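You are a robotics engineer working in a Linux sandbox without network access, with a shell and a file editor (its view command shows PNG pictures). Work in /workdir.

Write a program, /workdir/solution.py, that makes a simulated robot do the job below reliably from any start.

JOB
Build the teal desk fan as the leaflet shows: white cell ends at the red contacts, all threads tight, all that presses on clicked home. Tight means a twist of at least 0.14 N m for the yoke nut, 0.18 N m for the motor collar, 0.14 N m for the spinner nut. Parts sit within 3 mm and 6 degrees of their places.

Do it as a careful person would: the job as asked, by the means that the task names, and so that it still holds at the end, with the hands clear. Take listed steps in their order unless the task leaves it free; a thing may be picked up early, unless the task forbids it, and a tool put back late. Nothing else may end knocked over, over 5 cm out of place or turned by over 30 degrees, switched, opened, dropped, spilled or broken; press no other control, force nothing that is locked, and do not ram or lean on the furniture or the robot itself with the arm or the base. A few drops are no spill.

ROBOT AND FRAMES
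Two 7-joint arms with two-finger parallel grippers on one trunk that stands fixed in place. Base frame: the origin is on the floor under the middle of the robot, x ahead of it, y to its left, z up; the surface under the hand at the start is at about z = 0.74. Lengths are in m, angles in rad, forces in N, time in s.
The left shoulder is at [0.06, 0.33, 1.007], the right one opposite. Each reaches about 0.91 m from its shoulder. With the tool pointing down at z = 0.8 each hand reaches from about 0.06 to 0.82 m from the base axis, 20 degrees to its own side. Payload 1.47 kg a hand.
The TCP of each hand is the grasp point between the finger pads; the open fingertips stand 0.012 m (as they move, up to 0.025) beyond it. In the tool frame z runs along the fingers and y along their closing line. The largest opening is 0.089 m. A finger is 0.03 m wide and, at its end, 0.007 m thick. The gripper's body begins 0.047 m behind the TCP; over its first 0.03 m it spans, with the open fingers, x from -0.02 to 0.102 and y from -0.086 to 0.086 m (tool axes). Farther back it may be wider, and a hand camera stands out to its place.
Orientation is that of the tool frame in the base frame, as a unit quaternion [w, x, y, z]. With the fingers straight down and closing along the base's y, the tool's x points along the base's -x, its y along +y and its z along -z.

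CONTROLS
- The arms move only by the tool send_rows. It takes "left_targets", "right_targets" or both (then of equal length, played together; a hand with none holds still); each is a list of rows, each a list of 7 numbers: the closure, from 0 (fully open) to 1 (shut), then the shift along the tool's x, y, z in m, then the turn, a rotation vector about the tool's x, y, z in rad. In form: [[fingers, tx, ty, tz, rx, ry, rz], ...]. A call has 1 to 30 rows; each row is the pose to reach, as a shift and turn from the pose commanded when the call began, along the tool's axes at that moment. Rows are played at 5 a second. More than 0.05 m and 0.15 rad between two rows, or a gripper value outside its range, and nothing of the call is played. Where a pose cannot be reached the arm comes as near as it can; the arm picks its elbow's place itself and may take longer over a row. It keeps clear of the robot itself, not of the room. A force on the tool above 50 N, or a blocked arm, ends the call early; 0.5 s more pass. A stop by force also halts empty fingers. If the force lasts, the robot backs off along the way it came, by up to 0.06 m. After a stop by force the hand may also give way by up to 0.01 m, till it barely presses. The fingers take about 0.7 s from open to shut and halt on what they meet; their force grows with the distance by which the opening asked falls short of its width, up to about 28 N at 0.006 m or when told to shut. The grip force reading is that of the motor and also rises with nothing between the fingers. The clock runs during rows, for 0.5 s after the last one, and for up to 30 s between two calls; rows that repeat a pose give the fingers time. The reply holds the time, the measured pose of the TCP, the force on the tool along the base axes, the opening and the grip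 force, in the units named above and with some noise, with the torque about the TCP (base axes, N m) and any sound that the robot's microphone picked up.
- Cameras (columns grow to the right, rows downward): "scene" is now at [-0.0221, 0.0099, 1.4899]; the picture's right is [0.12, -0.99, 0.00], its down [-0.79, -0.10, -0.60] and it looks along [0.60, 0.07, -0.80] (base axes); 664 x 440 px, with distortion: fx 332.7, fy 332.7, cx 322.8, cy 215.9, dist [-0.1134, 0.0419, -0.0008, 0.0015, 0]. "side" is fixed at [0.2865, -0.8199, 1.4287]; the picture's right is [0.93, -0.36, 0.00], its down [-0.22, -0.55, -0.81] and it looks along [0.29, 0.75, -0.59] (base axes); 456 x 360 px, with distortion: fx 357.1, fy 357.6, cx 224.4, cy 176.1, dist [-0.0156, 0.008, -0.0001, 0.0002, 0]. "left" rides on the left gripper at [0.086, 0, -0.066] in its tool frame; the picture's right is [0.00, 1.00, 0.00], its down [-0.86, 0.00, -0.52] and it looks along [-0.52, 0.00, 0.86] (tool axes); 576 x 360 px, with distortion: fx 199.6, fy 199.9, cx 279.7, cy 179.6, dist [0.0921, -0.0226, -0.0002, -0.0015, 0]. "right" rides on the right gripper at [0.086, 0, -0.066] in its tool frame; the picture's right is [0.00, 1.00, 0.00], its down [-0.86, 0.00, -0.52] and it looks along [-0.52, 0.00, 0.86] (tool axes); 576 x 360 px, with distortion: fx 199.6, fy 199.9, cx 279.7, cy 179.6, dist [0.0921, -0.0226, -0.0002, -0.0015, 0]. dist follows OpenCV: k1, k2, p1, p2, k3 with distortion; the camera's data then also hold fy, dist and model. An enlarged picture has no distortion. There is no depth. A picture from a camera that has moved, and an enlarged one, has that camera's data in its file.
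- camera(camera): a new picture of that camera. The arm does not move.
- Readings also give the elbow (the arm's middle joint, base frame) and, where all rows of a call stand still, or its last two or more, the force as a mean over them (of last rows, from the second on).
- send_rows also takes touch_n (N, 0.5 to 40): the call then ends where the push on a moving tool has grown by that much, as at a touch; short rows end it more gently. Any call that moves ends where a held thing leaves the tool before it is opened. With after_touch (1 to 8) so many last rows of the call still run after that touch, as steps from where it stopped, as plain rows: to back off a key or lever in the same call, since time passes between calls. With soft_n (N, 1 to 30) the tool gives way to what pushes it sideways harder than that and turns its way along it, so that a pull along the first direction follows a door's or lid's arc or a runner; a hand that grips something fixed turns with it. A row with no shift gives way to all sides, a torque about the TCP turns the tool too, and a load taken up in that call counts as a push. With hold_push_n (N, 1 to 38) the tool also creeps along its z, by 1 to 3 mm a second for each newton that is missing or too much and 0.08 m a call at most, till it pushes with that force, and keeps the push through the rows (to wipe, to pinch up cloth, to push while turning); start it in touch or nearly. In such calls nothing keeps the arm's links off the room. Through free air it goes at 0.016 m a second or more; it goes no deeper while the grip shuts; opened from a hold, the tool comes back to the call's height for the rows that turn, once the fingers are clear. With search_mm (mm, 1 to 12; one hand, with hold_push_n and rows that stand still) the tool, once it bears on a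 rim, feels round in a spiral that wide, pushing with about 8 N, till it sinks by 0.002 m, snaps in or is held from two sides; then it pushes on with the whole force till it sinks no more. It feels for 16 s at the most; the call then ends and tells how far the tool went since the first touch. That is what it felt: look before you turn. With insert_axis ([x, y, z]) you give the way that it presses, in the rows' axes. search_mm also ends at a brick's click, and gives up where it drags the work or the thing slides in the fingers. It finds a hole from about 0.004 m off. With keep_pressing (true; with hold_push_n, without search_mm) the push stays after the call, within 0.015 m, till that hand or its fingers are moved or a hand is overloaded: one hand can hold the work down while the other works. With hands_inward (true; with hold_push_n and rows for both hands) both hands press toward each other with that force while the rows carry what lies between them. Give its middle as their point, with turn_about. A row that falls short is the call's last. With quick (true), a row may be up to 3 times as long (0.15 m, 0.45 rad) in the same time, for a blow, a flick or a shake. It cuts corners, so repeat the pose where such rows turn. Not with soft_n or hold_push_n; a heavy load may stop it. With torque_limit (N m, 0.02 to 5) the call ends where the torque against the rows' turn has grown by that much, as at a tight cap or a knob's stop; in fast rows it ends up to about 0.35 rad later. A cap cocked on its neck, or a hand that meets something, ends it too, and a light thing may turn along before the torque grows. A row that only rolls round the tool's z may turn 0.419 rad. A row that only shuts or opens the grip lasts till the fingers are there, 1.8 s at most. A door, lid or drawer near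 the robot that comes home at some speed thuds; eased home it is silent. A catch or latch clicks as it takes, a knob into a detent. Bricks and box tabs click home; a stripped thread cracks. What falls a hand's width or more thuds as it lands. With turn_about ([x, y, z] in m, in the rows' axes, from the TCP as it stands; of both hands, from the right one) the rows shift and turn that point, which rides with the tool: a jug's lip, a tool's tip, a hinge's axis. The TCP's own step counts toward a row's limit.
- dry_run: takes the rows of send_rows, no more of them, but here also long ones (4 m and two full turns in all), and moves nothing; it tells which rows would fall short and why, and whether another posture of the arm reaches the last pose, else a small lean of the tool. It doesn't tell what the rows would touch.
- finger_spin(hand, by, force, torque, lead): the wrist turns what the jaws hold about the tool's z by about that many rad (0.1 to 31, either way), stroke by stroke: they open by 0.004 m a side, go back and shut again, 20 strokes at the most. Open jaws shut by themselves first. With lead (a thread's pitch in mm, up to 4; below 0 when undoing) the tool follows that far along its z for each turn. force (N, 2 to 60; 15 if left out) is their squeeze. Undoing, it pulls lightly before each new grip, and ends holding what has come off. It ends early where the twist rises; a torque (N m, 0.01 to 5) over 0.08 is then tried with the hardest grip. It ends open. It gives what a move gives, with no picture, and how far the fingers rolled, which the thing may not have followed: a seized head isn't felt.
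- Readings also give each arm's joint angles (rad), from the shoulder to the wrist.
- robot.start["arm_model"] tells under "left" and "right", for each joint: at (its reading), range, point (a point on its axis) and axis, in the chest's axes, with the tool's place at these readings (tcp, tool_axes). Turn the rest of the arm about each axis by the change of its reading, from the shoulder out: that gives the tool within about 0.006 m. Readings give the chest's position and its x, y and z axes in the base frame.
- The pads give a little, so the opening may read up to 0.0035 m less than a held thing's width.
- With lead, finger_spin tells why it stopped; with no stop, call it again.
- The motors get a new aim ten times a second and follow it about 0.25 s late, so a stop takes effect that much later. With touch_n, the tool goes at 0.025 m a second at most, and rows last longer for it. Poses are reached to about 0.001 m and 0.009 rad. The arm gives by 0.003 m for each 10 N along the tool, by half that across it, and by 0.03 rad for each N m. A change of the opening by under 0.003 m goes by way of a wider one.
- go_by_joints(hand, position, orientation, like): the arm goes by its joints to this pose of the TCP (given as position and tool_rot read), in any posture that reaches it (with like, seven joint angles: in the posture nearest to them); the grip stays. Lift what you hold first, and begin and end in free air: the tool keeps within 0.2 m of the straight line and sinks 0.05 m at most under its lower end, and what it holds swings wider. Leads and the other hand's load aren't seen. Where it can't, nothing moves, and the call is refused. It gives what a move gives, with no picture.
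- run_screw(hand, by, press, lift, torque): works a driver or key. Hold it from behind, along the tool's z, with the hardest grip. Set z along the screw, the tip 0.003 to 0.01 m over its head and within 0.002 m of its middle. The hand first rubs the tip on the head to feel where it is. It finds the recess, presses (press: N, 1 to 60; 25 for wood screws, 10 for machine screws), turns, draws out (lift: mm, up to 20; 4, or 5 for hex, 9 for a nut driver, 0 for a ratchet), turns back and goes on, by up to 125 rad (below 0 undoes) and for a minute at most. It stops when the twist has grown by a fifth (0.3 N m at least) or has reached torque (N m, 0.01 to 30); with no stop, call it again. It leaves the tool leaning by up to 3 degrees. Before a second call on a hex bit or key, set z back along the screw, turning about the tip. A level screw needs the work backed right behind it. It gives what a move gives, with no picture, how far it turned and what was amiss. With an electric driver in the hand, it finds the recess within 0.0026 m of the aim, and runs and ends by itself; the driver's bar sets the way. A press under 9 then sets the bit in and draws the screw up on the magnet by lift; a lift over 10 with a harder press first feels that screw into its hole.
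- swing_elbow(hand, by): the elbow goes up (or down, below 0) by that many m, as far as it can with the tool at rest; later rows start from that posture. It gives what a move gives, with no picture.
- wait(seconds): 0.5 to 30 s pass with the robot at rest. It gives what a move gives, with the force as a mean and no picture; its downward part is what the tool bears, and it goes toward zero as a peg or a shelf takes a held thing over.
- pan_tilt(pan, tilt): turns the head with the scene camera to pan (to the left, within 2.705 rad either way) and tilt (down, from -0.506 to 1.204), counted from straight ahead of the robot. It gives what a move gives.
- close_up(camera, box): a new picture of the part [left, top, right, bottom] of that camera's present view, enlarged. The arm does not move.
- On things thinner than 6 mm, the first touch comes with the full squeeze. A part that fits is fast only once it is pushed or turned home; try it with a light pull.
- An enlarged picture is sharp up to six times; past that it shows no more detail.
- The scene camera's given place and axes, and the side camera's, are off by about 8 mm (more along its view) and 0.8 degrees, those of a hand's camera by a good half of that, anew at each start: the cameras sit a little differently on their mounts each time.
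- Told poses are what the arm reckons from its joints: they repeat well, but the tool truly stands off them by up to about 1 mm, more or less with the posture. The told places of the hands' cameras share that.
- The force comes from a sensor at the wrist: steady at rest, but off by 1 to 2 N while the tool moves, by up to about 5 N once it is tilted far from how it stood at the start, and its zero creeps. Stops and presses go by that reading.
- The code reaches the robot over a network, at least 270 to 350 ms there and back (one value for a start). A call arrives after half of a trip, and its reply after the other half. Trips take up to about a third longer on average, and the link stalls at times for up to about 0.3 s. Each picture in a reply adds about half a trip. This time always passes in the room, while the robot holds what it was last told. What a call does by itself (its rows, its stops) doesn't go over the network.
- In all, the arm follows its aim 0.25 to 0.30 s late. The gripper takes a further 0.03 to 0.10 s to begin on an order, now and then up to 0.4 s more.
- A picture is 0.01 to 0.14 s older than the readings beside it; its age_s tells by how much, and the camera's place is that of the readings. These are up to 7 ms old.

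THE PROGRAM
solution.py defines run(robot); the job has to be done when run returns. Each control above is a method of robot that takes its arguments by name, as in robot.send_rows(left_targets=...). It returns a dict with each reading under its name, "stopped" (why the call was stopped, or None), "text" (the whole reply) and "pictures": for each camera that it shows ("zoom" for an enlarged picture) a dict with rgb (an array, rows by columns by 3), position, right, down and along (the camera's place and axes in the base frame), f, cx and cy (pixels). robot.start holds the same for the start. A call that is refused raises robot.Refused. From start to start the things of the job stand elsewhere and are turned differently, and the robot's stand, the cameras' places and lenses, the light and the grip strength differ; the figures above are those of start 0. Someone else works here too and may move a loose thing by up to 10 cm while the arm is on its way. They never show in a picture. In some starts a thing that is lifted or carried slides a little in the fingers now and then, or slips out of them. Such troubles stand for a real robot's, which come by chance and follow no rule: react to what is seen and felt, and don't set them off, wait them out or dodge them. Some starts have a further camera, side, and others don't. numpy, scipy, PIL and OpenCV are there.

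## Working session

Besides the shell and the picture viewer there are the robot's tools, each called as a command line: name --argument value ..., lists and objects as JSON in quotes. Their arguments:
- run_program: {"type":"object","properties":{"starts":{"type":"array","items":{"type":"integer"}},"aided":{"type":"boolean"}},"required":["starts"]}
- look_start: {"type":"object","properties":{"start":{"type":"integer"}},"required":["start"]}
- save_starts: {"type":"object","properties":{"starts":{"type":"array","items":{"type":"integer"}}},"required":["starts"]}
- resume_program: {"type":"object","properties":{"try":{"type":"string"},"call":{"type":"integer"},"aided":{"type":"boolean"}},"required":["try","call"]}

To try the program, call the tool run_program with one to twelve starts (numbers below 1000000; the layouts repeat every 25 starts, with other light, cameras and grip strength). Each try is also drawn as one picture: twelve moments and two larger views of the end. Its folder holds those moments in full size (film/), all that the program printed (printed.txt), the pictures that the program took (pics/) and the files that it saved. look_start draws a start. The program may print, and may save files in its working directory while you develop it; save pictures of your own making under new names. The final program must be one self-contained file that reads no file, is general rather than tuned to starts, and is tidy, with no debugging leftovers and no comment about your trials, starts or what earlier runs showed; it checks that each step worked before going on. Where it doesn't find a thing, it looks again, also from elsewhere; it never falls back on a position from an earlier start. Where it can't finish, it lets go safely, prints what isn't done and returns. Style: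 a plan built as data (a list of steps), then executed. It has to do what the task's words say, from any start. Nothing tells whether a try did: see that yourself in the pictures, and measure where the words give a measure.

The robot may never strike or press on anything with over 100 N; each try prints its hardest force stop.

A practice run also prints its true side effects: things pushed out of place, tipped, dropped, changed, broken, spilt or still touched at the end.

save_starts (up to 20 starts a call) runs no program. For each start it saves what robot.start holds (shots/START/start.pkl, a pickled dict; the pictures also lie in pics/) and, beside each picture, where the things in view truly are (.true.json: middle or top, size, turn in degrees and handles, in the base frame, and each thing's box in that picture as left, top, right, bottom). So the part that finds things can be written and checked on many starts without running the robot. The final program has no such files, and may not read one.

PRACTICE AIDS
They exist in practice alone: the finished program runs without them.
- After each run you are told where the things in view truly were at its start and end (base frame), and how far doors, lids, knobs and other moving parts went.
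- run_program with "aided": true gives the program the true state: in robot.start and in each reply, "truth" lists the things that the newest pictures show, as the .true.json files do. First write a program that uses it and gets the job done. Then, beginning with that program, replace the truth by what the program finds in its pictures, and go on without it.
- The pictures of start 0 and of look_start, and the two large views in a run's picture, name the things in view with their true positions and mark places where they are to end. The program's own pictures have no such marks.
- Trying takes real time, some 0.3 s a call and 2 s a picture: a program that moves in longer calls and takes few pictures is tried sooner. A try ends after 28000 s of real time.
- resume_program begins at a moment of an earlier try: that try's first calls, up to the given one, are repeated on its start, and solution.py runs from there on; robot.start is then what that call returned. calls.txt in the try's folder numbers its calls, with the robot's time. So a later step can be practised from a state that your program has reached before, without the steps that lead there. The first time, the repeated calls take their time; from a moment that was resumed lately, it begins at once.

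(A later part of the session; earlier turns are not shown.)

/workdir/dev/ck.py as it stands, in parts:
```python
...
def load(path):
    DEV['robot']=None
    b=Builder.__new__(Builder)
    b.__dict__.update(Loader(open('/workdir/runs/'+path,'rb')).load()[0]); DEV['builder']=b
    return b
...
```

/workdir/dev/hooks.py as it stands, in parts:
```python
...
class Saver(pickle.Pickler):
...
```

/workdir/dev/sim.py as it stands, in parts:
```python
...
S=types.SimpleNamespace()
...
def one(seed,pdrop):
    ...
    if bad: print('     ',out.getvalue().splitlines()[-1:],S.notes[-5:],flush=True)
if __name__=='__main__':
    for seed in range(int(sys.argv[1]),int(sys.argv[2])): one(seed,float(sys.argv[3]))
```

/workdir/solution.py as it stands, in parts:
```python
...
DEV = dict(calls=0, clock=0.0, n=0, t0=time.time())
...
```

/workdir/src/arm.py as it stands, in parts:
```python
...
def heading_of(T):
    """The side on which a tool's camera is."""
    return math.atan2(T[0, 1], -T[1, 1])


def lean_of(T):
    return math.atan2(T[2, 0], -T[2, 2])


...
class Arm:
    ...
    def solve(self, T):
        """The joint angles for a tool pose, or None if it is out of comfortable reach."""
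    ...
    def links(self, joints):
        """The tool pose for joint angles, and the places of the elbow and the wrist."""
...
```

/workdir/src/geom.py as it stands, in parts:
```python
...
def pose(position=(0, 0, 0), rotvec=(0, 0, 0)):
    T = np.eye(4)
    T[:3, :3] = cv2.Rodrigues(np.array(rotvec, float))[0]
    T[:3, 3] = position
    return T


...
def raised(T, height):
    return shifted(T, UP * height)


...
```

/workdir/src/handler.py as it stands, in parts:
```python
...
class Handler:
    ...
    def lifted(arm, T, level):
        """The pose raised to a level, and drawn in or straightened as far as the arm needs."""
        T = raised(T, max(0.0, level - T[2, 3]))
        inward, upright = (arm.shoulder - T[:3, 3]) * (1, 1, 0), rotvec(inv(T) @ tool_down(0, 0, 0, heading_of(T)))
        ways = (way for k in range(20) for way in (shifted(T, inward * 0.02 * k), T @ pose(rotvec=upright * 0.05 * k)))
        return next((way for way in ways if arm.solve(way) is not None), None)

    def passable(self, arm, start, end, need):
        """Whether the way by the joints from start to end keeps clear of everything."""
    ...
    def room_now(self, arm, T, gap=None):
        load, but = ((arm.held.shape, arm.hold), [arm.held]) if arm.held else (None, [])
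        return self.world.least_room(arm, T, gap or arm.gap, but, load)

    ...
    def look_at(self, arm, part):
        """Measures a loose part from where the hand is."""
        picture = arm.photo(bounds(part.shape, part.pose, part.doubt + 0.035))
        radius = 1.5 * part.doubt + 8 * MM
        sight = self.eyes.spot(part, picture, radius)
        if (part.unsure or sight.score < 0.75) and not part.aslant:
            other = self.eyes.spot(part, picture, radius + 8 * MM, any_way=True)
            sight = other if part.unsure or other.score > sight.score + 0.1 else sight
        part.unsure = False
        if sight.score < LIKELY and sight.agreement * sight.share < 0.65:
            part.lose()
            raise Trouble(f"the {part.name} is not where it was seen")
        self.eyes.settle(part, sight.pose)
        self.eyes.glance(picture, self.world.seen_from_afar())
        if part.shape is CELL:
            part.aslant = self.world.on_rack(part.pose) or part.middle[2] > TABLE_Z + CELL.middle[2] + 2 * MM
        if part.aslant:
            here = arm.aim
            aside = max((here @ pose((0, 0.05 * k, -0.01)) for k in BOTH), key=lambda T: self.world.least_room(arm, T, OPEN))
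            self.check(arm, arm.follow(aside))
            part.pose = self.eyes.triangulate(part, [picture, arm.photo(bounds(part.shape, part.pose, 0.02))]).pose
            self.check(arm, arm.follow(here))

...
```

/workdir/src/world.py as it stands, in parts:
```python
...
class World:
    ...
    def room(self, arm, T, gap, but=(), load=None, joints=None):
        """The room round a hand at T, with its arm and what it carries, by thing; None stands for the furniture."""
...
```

```bash
cd /workdir/dev; cat /tmp/sim_a.txt | tail -7 | cut -c1-300; OMP_NUM_THREADS=1 python sim.py 103 104 0.15 v 2>&1 | cut -c1-200 | tail -40; OMP_NUM_THREADS=1 python sim.py 100 101 0.15 v 2>&1 | grep -v "last look\|shut\|set down\|lower\|after" | cut -c1-200 | tail -100
```

```text
13 layout 13 ok drops 0 fetches 8 stood 0 calls 372 cpu 31 
14 layout 14 ok drops 0 fetches 6 stood 0 calls 359 cpu 15 
15 layout 15 ok drops 0 fetches 6 stood 0 calls 358 cpu 89 
16 layout 17 ok drops 0 fetches 4 stood 0 calls 329 cpu 14 
17 layout 18 ok drops 0 fetches 4 stood 0 calls 331 cpu 15 
18 layout 19 ok drops 0 fetches 2 stood 0 calls 309 cpu 14 
19 layout 20 ok drops 0 fetches 6 stood 0 calls 364 cpu 29 
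    last look base 1.0 1.0 [0. 0. 0. 0. 0. 0.] None
    shut base 73.3 73.3 [0. 0. 0.] None
    take base left lean 0 [ 0.6  -0.01  0.77]
    set down [ 0.  0. -7.] [0. 0. 0.]
    == weight
    last look weight1 1.0 1.0 [0. 0. 0. 0. 0. 0.] None
    shut weight1 64.0 64.0 [0. 0. 0.] None
    take weight1 left lean 0 [0.49 0.47 0.77]
    NOTE drop weight1 [0.5  0.46] 0
weight: the weight1 has slipped out of the fingers
    TROUBLE the weight1 has slipped out of the fingers
    candidate weight1 1.0 [0.5  0.46 0.75] 0.0
weight: the left arm has no clear way
    TROUBLE the left arm has no clear way
    candidate weight1 1.0 [0.5  0.46 0.75] 0.0
weight: the left arm has no clear way
    TROUBLE the left arm has no clear way
    candidate weight1 1.0 [0.5  0.46 0.75] 0.0
weight: the left arm has no clear way
    TROUBLE the left arm has no clear way
    candidate weight1 1.0 [0.5  0.46 0.75] 0.0
weight: the left arm has no clear way
    TROUBLE the left arm has no clear way
    candidate weight1 1.0 [0.5  0.46 0.75] 0.0
weight: the left arm has no clear way
    TROUBLE the left arm has no clear way
    candidate weight1 1.0 [0.5  0.46 0.75] 0.0
weight: the left arm has no clear way
    TROUBLE the left arm has no clear way
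    candidate weight1 1.0 [0.5  0.46 0.75] 0.0
weight: the left arm has no clear way
    TROUBLE the left arm has no clear way
    candidate weight1 1.0 [0.5  0.46 0.75] 0.0
weight: the left arm has no clear way
    TROUBLE the left arm has no clear way
    candidate weight1 1.0 [0.5  0.46 0.75] 0.0
weight: the left arm has no clear way
    TROUBLE the left arm has no clear way
103 layout 7 FAIL weight drops 1 fetches 1 stood 0 calls 42 cpu 8 
      [] ['fetch weight1', 'drop weight1 [0.5  0.46] 0']
    site [ 0.5  -0.03  0.74]
    take base left lean 0 [ 0.59 -0.01  0.77]
    == weight
    take weight1 right lean 0 [ 0.61 -0.13  0.77]
    NOTE drop weight1 [ 0.62 -0.12] 90
weight: the weight1 has slipped out of the fingers
    TROUBLE the weight1 has slipped out of the fingers
    candidate weight1 1.0 [ 0.62 -0.12  0.75] 1.571
    VIEWS weight1 [ 0.62 -0.12  0.74] 0.064
    take weight2 right lean 0 [ 0.59 -0.25  0.77]
    == weight
    NOTE fetch weight1
    take weight1 right lean 0 [ 0.62 -0.12  0.76]
    NOTE fetch weight1
    take weight1 right lean 0 [ 0.64 -0.21  0.76]
    NOTE fetch weight1
    take weight1 right lean 0 [ 0.64 -0.21  0.76]
    NOTE fetch weight1
    take weight1 right lean 0 [ 0.64 -0.21  0.76]
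    NOTE fetch weight1
    take weight1 right lean 0 [ 0.64 -0.21  0.76]
    NOTE fetch weight1
    take weight1 right lean 0 [ 0.64 -0.21  0.76]
    NOTE fetch weight1
    take weight1 right lean 0 [ 0.64 -0.21  0.76]
weight: the weight cannot be taken up
    TROUBLE the weight cannot be taken up
    NOTE fetch weight1
    take weight1 right lean 0 [ 0.64 -0.21  0.76]
    NOTE fetch weight1
    take weight1 right lean 0 [ 0.64 -0.21  0.76]
    NOTE fetch weight1
    take weight1 right lean 0 [ 0.64 -0.21  0.76]
    NOTE fetch weight1
    take weight1 right lean 0 [ 0.64 -0.21  0.76]
    NOTE fetch weight1
    take weight1 right lean 0 [ 0.64 -0.21  0.76]
    NOTE fetch weight1
    take weight1 right lean 0 [ 0.64 -0.21  0.76]
    NOTE fetch weight1
    take weight1 right lean 0 [ 0.64 -0.21  0.76]
weight: the weight cannot be taken up
    TROUBLE the weight cannot be taken up
    NOTE fetch weight1
    take weight1 right lean 0 [ 0.64 -0.21  0.76]
    NOTE fetch weight1
    take weight1 right lean 0 [ 0.64 -0.21  0.76]
    NOTE drop weight1 [ 0.66 -0.22] 0
weight: the weight1 has slipped out of the fingers
    TROUBLE the weight1 has slipped out of the fingers
    candidate weight1 1.0 [ 0.66 -0.22  0.75] 0.0
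    VIEWS weight1 [ 0.66 -0.22  0.74] 0.064
    take weight1 right lean 0 [ 0.66 -0.22  0.77]
    == cell
    take cell2 right lean 0 [ 0.55 -0.18  0.77]
    == cell
    take cell1 right lean 0 [ 0.4  -0.12  0.77]
    == dial board
    take board right lean 0 [ 0.63 -0.45  0.78]
    == shell
    take shell right lean 0 [0.36 0.13 0.8 ]
    == knob
    take knob2 right lean 0 [ 0.64 -0.3   0.77]
    == knob
    take knob1 right lean 0 [ 0.76 -0.2   0.77]
    == yoke
    take yoke right lean 0 [ 0.75 -0.44  0.83]
    == yoke nut
    take nut right lean 0 [ 0.34 -0.17  0.77]
    == drum
    take drum left lean 0 [0.68 0.17 0.77]
    == clip
    take clip1 right lean 0 [ 0.37 -0.31  0.77]
    == clip
    take clip2 right lean 0 [ 0.5  -0.34  0.77]
    == motor
    take motor right lean 0 [ 0.7  -0.05  0.78]
    == motor collar
    take collar right lean 0 [ 0.52 -0.48  0.77]
    == impeller
    take impeller left lean 0 [0.41 0.39 0.78]
    == spinner nut
    take spinner right lean 0 [ 0.73 -0.25  0.77]
    == yoke square on the shell
    askew 2.865
    squared 28.0 [0. 0. 0.]
    askew 0.0
    == grille
    take grille left lean 0 [0.71 0.47 0.79]
    == cap
    NOTE fetch cap
    take cap right lean 15 [ 0.83 -0.37  0.77]
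    take cap right lean 0 [ 0.57 -0.34  0.77]
    NOTE drop cap [ 0.58 -0.33] 0
cap: the cap has slipped out of the fingers
    TROUBLE the cap has slipped out of the fingers
    candidate cap 1.0 [ 0.58 -0.33  0.75] 0.0
    VIEWS cap [ 0.58 -0.33  0.74] 0.05
    take cap right lean 0 [ 0.58 -0.33  0.77]
100 layout 4 ok drops 3 fetches 17 stood 0 calls 484 cpu 23 
```

```bash
cd /workdir/dev; cat > d1.py <<'E'
import sys; sys.argv=['x']
exec(open('/workdir/dev/sim.py').read().replace("if __name__=='__main__':","if 0:"))
one(103,0.15)
b=S.b; arm=b.arms[0]
print(arm.pose.round(3),arm.joints,arm.gap,arm.held)
print({getattr(k,'name',k):round(v*1000,1) for k,v in b.world.room(arm,arm.pose,arm.gap).items()})
for h in np.arange(0,0.14,0.015): print(h, arm.solve(raised(arm.aim,h)), b.room_now(arm,raised(arm.aim,h)))
print('rest',arm.solve(arm.rest))
for level in (0.83,0.9,1.0,1.12,1.2):
    up=b.lifted(arm,arm.pose,level); print(level,None if up is None else (up[:3,3],arm.solve(up),b.room_now(arm,up)))
    if up is not None: print(b.passable(arm,arm.joints,arm.solve(up),0.008),b.passable(arm,arm.solve(up),arm.solve(arm.rest),0.008))
E
OMP_NUM_THREADS=1 python d1.py; cat ../src/shape.py ../src/parts.py
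```

```text
103 layout 7 FAIL weight drops 1 fetches 1 stood 0 calls 42 cpu 8 
      ['weight: the left arm has no clear way'] ['fetch weight1', 'drop weight1 [0.5  0.46] 0']
[[ 1.    0.    0.    0.27]
 [ 0.   -1.    0.    0.33]
 [ 0.    0.   -1.    1.22]
 [ 0.    0.    0.    1.  ]] [-0.   -0.71  0.    1.89 -0.    1.97 -0.  ] 0.0889 None
{None: np.float64(172.1)}
0.0 [-0.   -0.71  0.    1.89 -0.    1.97 -0.  ] 0.04
0.015 [-0.   -0.68  0.    1.82 -0.    2.01 -0.  ] 0.04
0.03 [-0.   -0.65  0.    1.75 -0.    2.04 -0.  ] 0.04
0.045 [-0.   -0.62  0.    1.67 -0.    2.08 -0.  ] 0.04
0.06 [-0.   -0.58  0.    1.6  -0.    2.12 -0.  ] 0.04
0.075 [-0.   -0.54  0.    1.51 -0.    2.17 -0.  ] 0.04
0.09 [-0.   -0.5   0.    1.43 -0.    2.21 -0.  ] 0.04
0.105 [-0.   -0.45  0.    1.33 -0.    2.26 -0.  ] 0.04
0.12 [-0.   -0.4   0.    1.22 -0.    2.32 -0.  ] 0.04
0.135 [-0.   -0.34  0.    1.1  -0.    2.38 -0.  ] 0.04
rest [-0.   -0.71  0.    1.89 -0.    1.97 -0.  ]
0.83 (array([0.27, 0.33, 1.22]), array([-0.  , -0.71,  0.  ,  1.89, -0.  ,  1.97, -0.  ]), 0.04)
True True
0.9 (array([0.27, 0.33, 1.22]), array([-0.  , -0.71,  0.  ,  1.89, -0.  ,  1.97, -0.  ]), 0.04)
True True
1.0 (array([0.27, 0.33, 1.22]), array([-0.  , -0.71,  0.  ,  1.89, -0.  ,  1.97, -0.  ]), 0.04)
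True True
1.12 (array([0.27, 0.33, 1.22]), array([-0.  , -0.71,  0.  ,  1.89, -0.  ,  1.97, -0.  ]), 0.04)
True True
1.2 (array([0.27, 0.33, 1.22]), array([-0.  , -0.71,  0.  ,  1.89, -0.  ,  1.97, -0.  ]), 0.04)
True True


# --------------------------------------------------------------------------
# Shapes: outlines (mm) drawn up between two heights
# --------------------------------------------------------------------------

def oblong(width, depth, x=0.0, y=0.0, corner=0.0):
    signs = ((1, 1), (-1, 1), (-1, -1), (1, -1))
    if not corner:
        return np.array(signs) * [width / 2, depth / 2] + [x, y]
    arcs = []
    for k, sign in enumerate(signs):
        angles = np.radians(90 * k + np.linspace(0, 90, 5))
        middle = np.array(sign) * [width / 2 - corner, depth / 2 - corner] + [x, y]
        arcs.append(middle + corner * np.c_[np.cos(angles), np.sin(angles)])
    return np.vstack(arcs)


def disc(diameter, x=0.0, y=0.0, flats=None):
    """A circle, or with flats one that is cut to that width along x."""
    if flats is None:
        angles = np.linspace(0, 2 * math.pi, 48 if diameter > 35 else 24, endpoint=False)
    else:
        start = math.acos(flats / diameter)
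        half = np.linspace(start, math.pi - start, 10)
        angles = np.r_[half, half + math.pi]
    return diameter / 2 * np.c_[np.cos(angles), np.sin(angles)] + [x, y]


class Solid:
    """An outline, perhaps with holes, between two heights.

    top, side and foot say how far these edges can be trusted in a picture; fillet is their radius.
    Faces that mirror their surroundings show their colour only where they look upward, and only from afar.
    """

    def __init__(self, outline, low, high, colour=None, holes=(), top=1.0, side=1.0, foot=0.3,
                 fillet=0.0, mirror=False, frame=np.eye(4)):
        self.loops = [outline * MM] + [hole[::-1] * MM for hole in holes]
        self.low, self.high, self.fillet = low * MM, high * MM, fillet * MM
        self.colour, self.mirror = colour, mirror
        self.trust = (top, side, foot)
        self.frame = frame
        self.starts = np.vstack(self.loops)
        self.spans = np.vstack([np.roll(loop, -1, 0) - loop for loop in self.loops])
        self.lengths = np.linalg.norm(self.spans, axis=1)
        self.outward = self.spans[:, ::-1] * [1, -1] / self.lengths[:, None]
        counts = np.cumsum([0] + [len(loop) for loop in self.loops])
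        self.before = np.concatenate([np.roll(np.arange(a, b), 1) for a, b in zip(counts, counts[1:])])
        self.corners = apply(frame, [(*xy, z) for xy in self.loops[0] for z in (self.low, self.high)])
        self.centred = np.ptp(np.linalg.norm(self.corners[:, :2], axis=1)) < 1e-6 and len(outline) > 20

    def around(self, spacing):
        """Evenly spaced places on the outline, and the stretch that each lies on."""
        ends = np.cumsum(self.lengths)
        count = max(4, int(ends[-1] / spacing))
        along = (np.arange(count) + 0.5) * ends[-1] / count
        k = np.searchsorted(ends, along)
        return self.starts[k] + self.spans[k] * (1 - (ends[k] - along) / self.lengths[k])[:, None], k

    def heights(self, spacing):
        count = max(1, int((self.high - self.low) / spacing))
        return self.low + (np.arange(count) + 0.5) * (self.high - self.low) / count

    def inside(self, spacing):
        """Evenly spaced places within the outline."""
        low, high = self.starts.min(0), self.starts.max(0)
        counts = np.maximum(2, (high - low) // spacing).astype(int)
        xy = low + (np.mgrid[:counts[0], :counts[1]].reshape(2, -1).T + 0.5) * (high - low) / counts
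        above = np.c_[xy, np.full(len(xy), self.high + MM)]
        return xy[self.hides(apply(self.frame, above), apply(self.frame, [1e-3, 2e-3, -1e3]))]

    def skin(self, spacing):
        """Points on the faces, with their normals and whether they lie on a flank."""
        (xy, k), inner = self.around(spacing), self.inside(spacing)
        rows = [np.c_[xy, np.full(len(k), z), self.outward[k], np.tile([0, 1], (len(k), 1))]
                for z in self.heights(spacing)]
        rows += [np.c_[inner, np.tile([z, 0, 0, way, 0], (len(inner), 1))]
                 for z, way in ((self.low, -1), (self.high, 1))]
        rows = np.vstack(rows)
        return apply(self.frame, rows[:, :3]), rows[:, 3:6] @ self.frame[:3, :3].T, rows[:, 6] > 0

    def cloud(self, spacing):
        """Points that stand for the solid when clearances are worked out."""
        xy = np.vstack([self.around(spacing)[0], self.starts[self.lengths > spacing]])
        rims = [np.c_[xy, np.full(len(xy), z)] for z in (self.low, self.high)]
        return np.vstack([apply(self.frame, np.vstack(rims)), self.skin(2 * spacing)[0]])

    def edges(self, eye, spacing):
        """Points, directions, outward directions and trust of the edges that face the eye."""
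        eye = apply(inv(self.frame), eye)
        facing = np.sum((eye[:2] - self.starts) * self.outward, 1) > 0
        xy, k = self.around(spacing)
        ways = np.c_[self.spans[k] / self.lengths[k, None], np.zeros(len(k))]
        rows = []
        for z, sign, trust in ((self.high, 1, self.trust[0]), (self.low, -1, self.trust[2])):
            seen = facing[k] | ((eye[2] - z) * sign > 0)
            rows.append(np.c_[xy, np.full(len(k), z), ways, self.outward[k], np.tile([sign, trust], (len(k), 1))][seen])
        sharp = np.sum(self.outward * self.outward[self.before], 1) < 0.8
        for j in np.flatnonzero((facing != facing[self.before]) | (sharp & facing)):
            out = self.outward[j] + self.outward[self.before[j]]
            rows.append(np.array([[*self.starts[j], z, 0, 0, 1, *out, 0, self.trust[1]] for z in self.heights(spacing)]))
        rows = np.vstack(rows)
        rows = rows[rows[:, 9] > 0]
        turn = self.frame[:3, :3].T
        return apply(self.frame, rows[:, :3]), rows[:, 3:6] @ turn, rows[:, 6:9] @ turn, rows[:, 9]

    def hides(self, points, eye):
        """Whether this solid stands between each point and the eye."""
        back = inv(self.frame)
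        points, eye = apply(back, points), apply(back, eye)
        rays = eye - points
        gap = self.starts[None] - points[:, None, :2]
        with np.errstate(divide="ignore", invalid="ignore"):
            cross = rays[:, :1] * self.spans[:, 1] - rays[:, 1:2] * self.spans[:, 0]
            t = (gap[..., 0] * self.spans[:, 1] - gap[..., 1] * self.spans[:, 0]) / cross
            s = (gap[..., 0] * rays[:, 1:2] - gap[..., 1] * rays[:, :1]) / cross
            meets = (s >= 0) & (s < 1)
            z = points[:, 2:] + t * rays[:, 2:]
            hidden = np.any(meets & (t > 0) & (t < 1) & (z > self.low) & (z < self.high), 1)
            for level in (self.low, self.high):
                at = (level - points[:, 2]) / rays[:, 2]
                hidden |= (at > 0) & (at < 1) & (np.sum(meets & (t > at[:, None]), 1) % 2 == 1)
        return hidden


class Sheet(Solid):
    """A thin, nearly flat face with the given corners."""

    def __init__(self, corners, colour, trust):
        middle = corners.mean(0)
        frame = pose(middle * MM)
        frame[:3, :3] = Rotation.align_vectors([np.cross(corners, np.roll(corners, -1, 0)).sum(0)], [UP])[0].as_matrix()
        level = apply(inv(frame), corners * MM)
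        super().__init__(level[:, :2] / MM, -0.1, 0, colour, top=trust, side=0, foot=0, frame=frame)
        self.rim = np.vstack([corners, corners[:1]]) * MM

    def edges(self, eye, spacing):
        xy, k = self.around(spacing)
        ways = np.diff(self.rim, axis=0)[k]
        points = self.rim[k] + ways * (np.linalg.norm(xy - self.starts[k], axis=1) / self.lengths[k])[:, None]
        out = np.c_[self.outward[k], np.zeros(len(k))] @ self.frame[:3, :3].T
        return points, ways / np.linalg.norm(ways, axis=1, keepdims=True), 10 * out, np.full(len(k), self.trust[0])


def hidden_by(solids, points, eye):
    hidden = np.zeros(len(points), bool)
    for solid in solids:
        if not hidden.all():
            hidden[~hidden] = solid.hides(points[~hidden], eye)
    return hidden


def seen_edges(solids, eye, spacing):
    """The edges that an eye sees, each moved to where its fillet shows it."""
    edges = [solid.edges(eye, spacing) for solid in solids]
    fillets = np.concatenate([np.full(len(edge[0]), solid.fillet) for solid, edge in zip(solids, edges)])
    points, ways, out, trust = (np.concatenate(x) for x in zip(*edges))
    seen = ~hidden_by(solids, points + 0.15 * MM * out, eye)
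    aside = np.cross(ways, eye - points)
    aside /= np.linalg.norm(aside, axis=1, keepdims=True) + 1e-12
    lean = np.sum(aside * out, 1, keepdims=True)
    shown = np.where(np.abs(lean) > 1, aside * np.sign(lean), out / math.sqrt(2))
    points = points + (shown - out) * (fillets * (np.linalg.norm(out, axis=1) < 1.5))[:, None]
    return [x[seen] for x in (points, ways, out, trust)]


class Shape:
    """A thing made of solids. It looks the same again after a turn by period (0: after any)."""

    def __init__(self, period, *solids):
        self.period = math.radians(period)
        self.solids = solids
        self.corners = np.vstack([solid.corners for solid in solids])
        self.middle = (self.corners.min(0) + self.corners.max(0)) / 2
        self.radius = float(np.linalg.norm(self.corners - self.middle, axis=1).max())

    def cloud(self):
        return np.vstack([solid.cloud(max(3 * MM, self.radius / 25)) for solid in self.solids])

    def key(self):
        """The same shape with only those edges trusted that tell how it is turned."""
        solids = [copy.copy(solid) for solid in self.solids]
        for solid in solids:
            if solid.centred:
                solid.trust, solid.colour = (0, 0, 0), None
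        return Shape(math.degrees(self.period), *solids)


# --------------------------------------------------------------------------
# The things on the bench (mm; the origin is the middle of the underside)
# --------------------------------------------------------------------------

BOTH = (-1, 1)
CELL_ROWS = (-4, 30)
ALONG_X = pose((0, 0, 9.2 * MM), (0, math.pi / 2, 0))
FAINT = dict(top=0.3, side=0.0, foot=0.0)
BLANK = dict(top=0.0, side=0.0, foot=0.0)

BASE = Shape(
    360,
    Solid(oblong(137.5, 127.5), 0, 4.5, "teal", top=0.3, side=0.7, foot=0.6),
    Solid(oblong(132.5, 122.5, corner=5), 4.5, 12.6, "teal", [oblong(128.4, 118.4, corner=3)], top=0.5, side=0, foot=0),
    *(Solid(oblong(52, 8, 0, y), 4, 7.6, "dark") for y in CELL_ROWS),
    *(Solid(oblong(4.2, 16, 34.95 * k, y), 4, 20.75, "red" if k > 0 else "dark") for y in CELL_ROWS for k in BOTH),
    *(Solid(oblong(5.8, 2.8, 22 * i, y + 11.1 * k), 4, 17.2, "dark") for y in CELL_ROWS for i in BOTH for k in BOTH),
    *(Solid(oblong(17.5, 69.7, 52 * k, 14), 4, 10.5, "teal", [oblong(15.5, 67.5, 52 * k, 14)], **FAINT) for k in BOTH),
    *(Solid(oblong(3.6, 28, 40.5 * k, -42), 4, 11.8, "teal", **FAINT) for k in BOTH))

WEIGHT = Shape(180, Solid(oblong(12.1, 64), 0, 19.9, "light", mirror=True, side=0.4, foot=0.3, fillet=0.8))

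CELL = Shape(
    360,
    Solid(disc(18.5), -32.3, 24.5, "purple", top=0.5, foot=1.0, frame=ALONG_X),
    Solid(disc(18.5), 24.5, 31.6, "light", foot=0.5, fillet=0.2, frame=ALONG_X),
    Solid(disc(8), 31.6, 33, frame=ALONG_X, **BLANK))

BOARD = Shape(
    180,
    Solid(oblong(75.8, 24), 0, 2.4, "lime", side=0, foot=0.1),
    Solid(oblong(13.7, 21.2), 2.4, 11.5, "dark", foot=0.5),
    *(Solid(oblong(11.9, 12, 22 * k), 2.4, 9.6, "light", mirror=True, side=0.2, foot=0.1) for k in BOTH),
    *(Solid(disc(5.9, 22 * k), 9.6, 36, "light", mirror=True, side=0.4) for k in BOTH))

SHELL = Shape(
    360,
    Solid(oblong(136.6, 126.2, corner=5.7), 0, 27.25, "teal", side=0.5, fillet=2.0),
    *(Solid(disc(8.75, 22 * k, -42), 27.25, 27.3, "dark", top=3.0, side=0, foot=0) for k in BOTH),
    Solid(oblong(18, 18, 0, 14), 27.3, 31.5, "teal", top=0.7, side=0.5, foot=0.5),
    Solid(disc(8, 0, 14), 32.7, 48.3, "grey", top=0.3, side=1.5),
    Solid(disc(6, 0, 14), 48.3, 49.7, top=0.7, side=0, foot=0))

KNOB = Shape(0, Solid(disc(20.4), 0, 13.7, "light", side=0.4, fillet=0.8))

YOKE = Shape(
    180,
    Solid(oblong(144, 26), 0, 5.6, "light", [oblong(18.8, 18.8)], side=0.3),
    *(Solid(oblong(8, 26, 76 * k), 0, 94.3, "light", top=0.2) for k in BOTH),
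    *(Solid(oblong(8, 7.67, 76 * k, 9.165 * i), 94.3, 109, "light", top=0.3, foot=0) for k in BOTH for i in BOTH),
    *(Solid(oblong(8, 5.7, 76 * k, 10.15 * i), 109, 111, "light", side=0, foot=0) for k in BOTH for i in BOTH))

NUT = Shape(0, Solid(disc(30.2), 4, 16.2, "dark", [disc(8.65)], side=0.4),
            Solid(disc(22), 0, 4, "dark", [disc(8.65)], **FAINT))

DRUM = Shape(
    180,
    Solid(disc(130.4), 0, 51.8, "teal", [disc(125.1)], side=0.5),
    Solid(disc(38), 0, 19.9, "teal", [disc(32.1)], side=0.3, foot=0),
    *(Solid(oblong(3, 16, 12.8 * k), 3, 19.9, "teal", top=0.7, side=0, foot=0) for k in BOTH),
    *(Solid(oblong(6.5, 18.2, 68.25 * k), 25, 39, "teal", top=1.5, side=0.5) for k in BOTH),
    *(Solid(oblong(8.6, 9.9, 75.8 * k), 29.2, 38.7, "teal", top=3.0, side=1.5, foot=1.0) for k in BOTH))

CLIP = Shape(180, Solid(oblong(14.6, 30.8), 0, 6, "dark", top=0.6, side=0.6, foot=1.0),
             Solid(oblong(11.3, 30.3), 6, 13.3, "dark", side=0.6, foot=0))

MOTOR = Shape(
    180,
    Solid(disc(28.1, flats=22), 0, 21.7, "light", mirror=True, side=0.3, foot=0.2, fillet=0.2),
    Solid(disc(11.9), 21.7, 27, "orange", side=0.7, foot=0.7),
    Solid(disc(5.9), 27, 53.7, "grey", top=0.4, side=0.6, mirror=True))

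COLLAR = Shape(0, Solid(disc(46.3), 12, 15, "light", [disc(14.8)], side=0, foot=0),
               Solid(disc(46.3), 0, 12, "light", top=0, side=0.3))

BLADE = np.array([(10.6, -7.8, 0.2), (23.4, -14.1, 0.2), (37.7, -18.5, 0.2), (54.1, -17.6, 0.2),
                  (54.3, 17.6, 11.3), (41.2, 7.8, 11.3), (27.7, 3.5, 11.0), (13.0, 1.7, 11.1)])
IMPELLER = Shape(
    72,
    Solid(disc(26), 0, 19, "grey", [disc(6.6)], side=0.3, foot=0),
    *(Sheet(apply(flat_mm(degrees=72 * k), BLADE), "grey", 0.4) for k in range(5)))

SPINNER = Shape(0, Solid(disc(22.4), 0, 10, "orange", top=0.4, side=0.4),
                Solid(disc(19.9), 10, 12.7, "orange", top=0.7, side=0, foot=0))

GRILLE = Shape(
    0,
    Solid(disc(136.7), 0, 21.9, "light", [disc(125.2)], side=0.5),
    Solid(disc(86.5), 19, 21.9, "light", [disc(82.1)], **FAINT),
    Solid(disc(42.2), 19, 31.5, "light", [disc(30.6)], side=0.2, foot=0))

CAP = Shape(0, Solid(disc(38.3), 6, 13.2, "light", mirror=True, side=0.3, foot=0.2, fillet=0.8),
            Solid(disc(29), 0, 6, **BLANK))

RACK_FLOOR = 6.2 * MM
RACK = Shape(
    180,
    Solid(oblong(71.5, 63.3), 0, 6.2, "dark", side=0.5, foot=0.5),
    *(Solid(oblong(6, 3, 26 * k, y), 6.2, 15, "dark", **FAINT) for k in BOTH for y in (-28, -6, 6, 28)))

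LEAFLET = Shape(360, Solid(oblong(305, 510, 152.5), -3, 0, "light", side=0, foot=0,
                           frame=pose(rotvec=(0, -math.radians(55), 0))))

BENCH = Shape(180, Solid(oblong(845, 1222), -1, 0, "mat", side=0, foot=0))


def grounded(shape, T):
    """How a shape that is turned like T rests over the origin of a level surface."""
    return shifted(T, -np.r_[apply(T, shape.middle)[:2], apply(T, shape.corners)[:, 2].min()])


TOPPLED = {
    WEIGHT: [(0, 90)],
    BOARD: [(108, 0)],
    KNOB: [(90, 0), (180, 0)],
    YOKE: [(90, 0)],
    NUT: [(90, 0), (180, 0)],
    CLIP: [(0, 90), (180, 0)],
    MOTOR: [(0, 90), (90, 0), (0, 104), (108, 0)],
    COLLAR: [(90, 0), (180, 0)],
    SPINNER: [(90, 0), (180, 0)],
    CAP: [(90, 0), (180, 0)],
}


def rests(shape):
    """The ways in which a shape may come to rest, the upright one first."""
    return [np.eye(4)] + [grounded(shape, pose(rotvec=np.radians([*tip, 0]))) for tip in TOPPLED.get(shape, ())]
```

```bash
cd /workdir/dev; cat > d1.py <<'E'
import sys; sys.argv=['x']
exec(open('/workdir/dev/sim.py').read().replace("if __name__=='__main__':","if 0:"))
_route=Handler.route
def route(h,arm,goal,need):
    r=_route(h,arm,goal,need)
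    if r is None and need<0.01:
        print('NO ROUTE',arm.pose[:3,3],arm.joints,goal[:3,3],arm.solve(goal),lean_of(goal),heading_of(goal))
        for level in (0.83,0.95,1.12):
            up,over=(h.lifted(arm,T,level) if level>T[2,3]+0.01 else None for T in (arm.pose,goal))
            J=[arm.joints]+[arm.solve(T) for T in (up,over) if T is not None]+[arm.solve(goal)]
            print(level,up is None,over is None)
            for a,b in zip(J,J[1:]):
                print('  leg',a,b,h.passable(arm,a,b,need))
                print('     ',[min(((round(float(v)*1000),getattr(k,'name',k) or '') for k,v in h.world.room(arm,arm.links(q)[0],arm.gap,[arm.held],None,q).items())) for q in np.linspace(a,b,8)])
        raise SystemExit
    return r
Handler.route=route
one(103,0.15)
E
OMP_NUM_THREADS=1 python d1.py
```

```text
(no output)
```

```bash
cd /workdir/dev; sed -i 's/^one(103,0.15)/import io\nVERBOSE=True\ndef trace(*a): pass\none(103,0.15)/' d1.py; OMP_NUM_THREADS=1 python d1.py
```

```text
weight: the weight1 has slipped out of the fingers
NO ROUTE [0.27 0.33 1.22] [-0.   -0.71  0.    1.89 -0.    1.97 -0.  ] [0.44 0.49 0.84] [-0.56 -0.01  0.    2.89 -0.44 -0.41  0.18] 0.6499999999999999 0.27662006960009483
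0.83 True True
  leg [-0.   -0.71  0.    1.89 -0.    1.97 -0.  ] [-0.56 -0.01  0.    2.89 -0.44 -0.41  0.18] False
      [(172, ''), (134, ''), (91, ''), (52, ''), (22, ''), (7, ''), (7, ''), (22, '')]
0.95 True False
  leg [-0.   -0.71  0.    1.89 -0.    1.97 -0.  ] [-0.39 -0.45  0.    2.72  0.14  0.39 -0.24] True
      [(172, ''), (160, ''), (143, ''), (122, ''), (98, ''), (72, ''), (45, ''), (19, '')]
  leg [-0.39 -0.45  0.    2.72  0.14  0.39 -0.24] [-0.56 -0.01  0.    2.89 -0.44 -0.41  0.18] False
      [(19, ''), (7, ''), (-1, ''), (-4, ''), (-3, ''), (1, ''), (10, ''), (22, '')]
1.12 True False
  leg [-0.   -0.71  0.    1.89 -0.    1.97 -0.  ] [-0.42 -0.69  0.    2.47  0.13  0.72 -0.21] True
      [(172, ''), (160, ''), (144, ''), (125, ''), (103, ''), (77, ''), (50, ''), (22, '')]
  leg [-0.42 -0.69  0.    2.47  0.13  0.72 -0.21] [-0.56 -0.01  0.    2.89 -0.44 -0.41  0.18] False
      [(22, ''), (-1, ''), (-16, ''), (-24, ''), (-23, ''), (-15, ''), (0, ''), (22, '')]
```

```bash
cd /workdir/dev; cat /tmp/sim_a.txt | tail -4 | cut -c1-300; (OMP_NUM_THREADS=1 python sim.py 107 108 0.15 v > /tmp/s107.txt 2>&1 &) ; OMP_NUM_THREADS=1 python sim.py 108 109 0.15 v > /tmp/s108.txt 2>&1; sleep 20; for f in /tmp/s107.txt /tmp/s108.txt; do grep "NOTE\|take" $f | uniq -c | tail -8 | cut -c1-200; done
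```

```text
16 layout 17 ok drops 0 fetches 4 stood 0 calls 329 cpu 14 
17 layout 18 ok drops 0 fetches 4 stood 0 calls 331 cpu 15 
18 layout 19 ok drops 0 fetches 2 stood 0 calls 309 cpu 14 
19 layout 20 ok drops 0 fetches 6 stood 0 calls 364 cpu 29 
      1     take yoke right lean 0 [ 0.71 -0.21  0.83]
      1     take nut left lean 0 [0.69 0.15 0.77]
      1     take drum left lean 0 [0.67 0.26 0.77]
      1     take clip2 right lean 0 [ 0.52 -0.23  0.77]
      1     take clip1 right lean 0 [ 0.62 -0.3   0.77]
      1     take motor right lean 0 [ 0.73 -0.14  0.78]
      1     NOTE drop motor [0.44 0.09] 90
      9     NOTE fetch motor
      1     take collar right lean 53 [ 0.44 -0.09  0.77]
      1     take collar right lean 0 [ 0.56 -0.37  0.77]
      1     take impeller left lean 0 [0.44 0.36 0.78]
      1     take spinner right lean 0 [ 0.71 -0.05  0.77]
      1     NOTE fetch grille
      1     take grille left lean 15 [0.81 0.36 0.79]
      1     take grille left lean 0 [0.55 0.41 0.79]
     10     NOTE fetch cap
```

```bash
cd /workdir/dev; ps aux | grep sim.py | head; cat /tmp/sim_a.txt | tail -4 | cut -c1-300; grep -n "cap" /tmp/s108.txt | head -5; python - <<'E'
import pickle,numpy as np
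L=pickle.load(open('/workdir/dev/layouts.pkl','rb'))
print([k for k in L[12]]); print({k:(None if v is None else v[:3,3].round(3)) for k,v in L[21].items()})
E
```

```text
agent     8625  0.0  0.0   4320  2616 ?        S    03:10   0:00 grep sim.py
      ['clearing the right hand: the right arm has no clear way'] ['fetch motor', 'fetch cell2', 'fetch knob2', 'fetch yoke', 'fetch clip1']
21 layout 22 ok drops 0 fetches 4 stood 0 calls 333 cpu 95 
22 layout 23 ok drops 0 fetches 3 stood 0 calls 328 cpu 24 
23 layout 24 ok drops 0 fetches 7 stood 0 calls 368 cpu 31 
153:    == cap
154:    NOTE fetch cap
155:cap: the cap cannot be reached
156:    TROUBLE the cap cannot be reached
157:    NOTE fetch cap
['leaflet', 'base', 'shell', 'drum', 'grille', 'yoke', 'impeller', 'cell1', 'cell2', 'rack', 'board', 'collar', 'motor', 'spinner', 'nut', 'knob1', 'knob2', 'weight1', 'weight2', 'clip1', 'clip2', 'bench']
{'leaflet': array([0.829, 0.197, 0.74 ]), 'base': array([0.607, 0.172, 0.74 ]), 'shell': array([0.525, 0.38 , 0.74 ]), 'drum': array([0.729, 0.365, 0.74 ]), 'grille': array([0.839, 0.596, 0.74 ]), 'yoke': array([ 0.762, -0.095,  0.74 ]), 'impeller': array([0.503, 0.565, 0.74 ]), 'cell1': array([0.555, 0.025, 0.74 ]), 'cell2': array([0.52 , 0.024, 0.74 ]), 'board': array([ 0.622, -0.046,  0.74 ]), 'collar': array([ 0.561, -0.289,  0.74 ]), 'motor': array([0.396, 0.069, 0.74 ]), 'spinner': array([0.497, 0.102, 0.74 ]), 'nut': array([ 0.773, -0.244,  0.74 ]), 'knob1': array([0.487, 0.145, 0.74 ]), 'knob2': array([0.755, 0.017, 0.74 ]), 'cap': array([ 0.455, -0.16 ,  0.74 ]), 'weight1': array([ 0.524, -0.069,  0.74 ]), 'weight2': array([0.487, 0.226, 0.74 ]), 'clip1': array([ 0.354, -0.116,  0.74 ]), 'clip2': array([ 0.587, -0.17 ,  0.74 ]), 'bench': array([0.613, 0.143, 0.74 ])}
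```

```bash
cd /workdir/dev; tail -6 /tmp/sim_a.txt | cut -c1-400; cat > d2.py <<'E'
import sys; A=sys.argv[1:]; sys.argv=['x','v']
exec(open('/workdir/dev/sim.py').read().replace("if __name__=='__main__':","if 0:"))
# stop at the first Trouble that is no slip and keep the state
_tr=trace
def trace(*a):
    if a[0] in('NOTE','take','=='): _tr(*a)
    if a[0]=='TROUBLE' and 'slipped' not in str(a[1]) and 'not where' not in str(a[1]):
        Saver(open('/tmp/state.pkl','wb')).dump((S.b.world,[(x.pose,x.gap,x.held,x.hold,x.width) for x in S.b.arms],S.b.site,S.truth)); raise SystemExit
DEV['robot']=None
one(int(A[0]),float(A[1]))
E
OMP_NUM_THREADS=1 python d2.py 20 0 | tail -12 | cut -c1-200
```

```text
19 layout 20 ok drops 0 fetches 6 stood 0 calls 364 cpu 29 
20 layout 21 FAIL clip drops 0 fetches 5 stood 0 calls 235 cpu 433 
      ['clearing the right hand: the right arm has no clear way'] ['fetch motor', 'fetch cell2', 'fetch knob2', 'fetch yoke', 'fetch clip1']
21 layout 22 ok drops 0 fetches 4 stood 0 calls 333 cpu 95 
22 layout 23 ok drops 0 fetches 3 stood 0 calls 328 cpu 24 
23 layout 24 ok drops 0 fetches 7 stood 0 calls 368 cpu 31 
    take yoke right lean 15 [ 0.77 -0.17  0.82]
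    take yoke right lean 0 [ 0.68 -0.43  0.83]
    == yoke nut
    take nut right lean 0 [ 0.77 -0.24  0.77]
    == drum
    take drum left lean 0 [0.73 0.36 0.77]
    == clip
    take clip2 right lean 0 [ 0.59 -0.17  0.77]
    == clip
    NOTE fetch clip1
    take clip1 right lean 38 [ 0.35 -0.12  0.77]
clip: the right arm has no clear way
```

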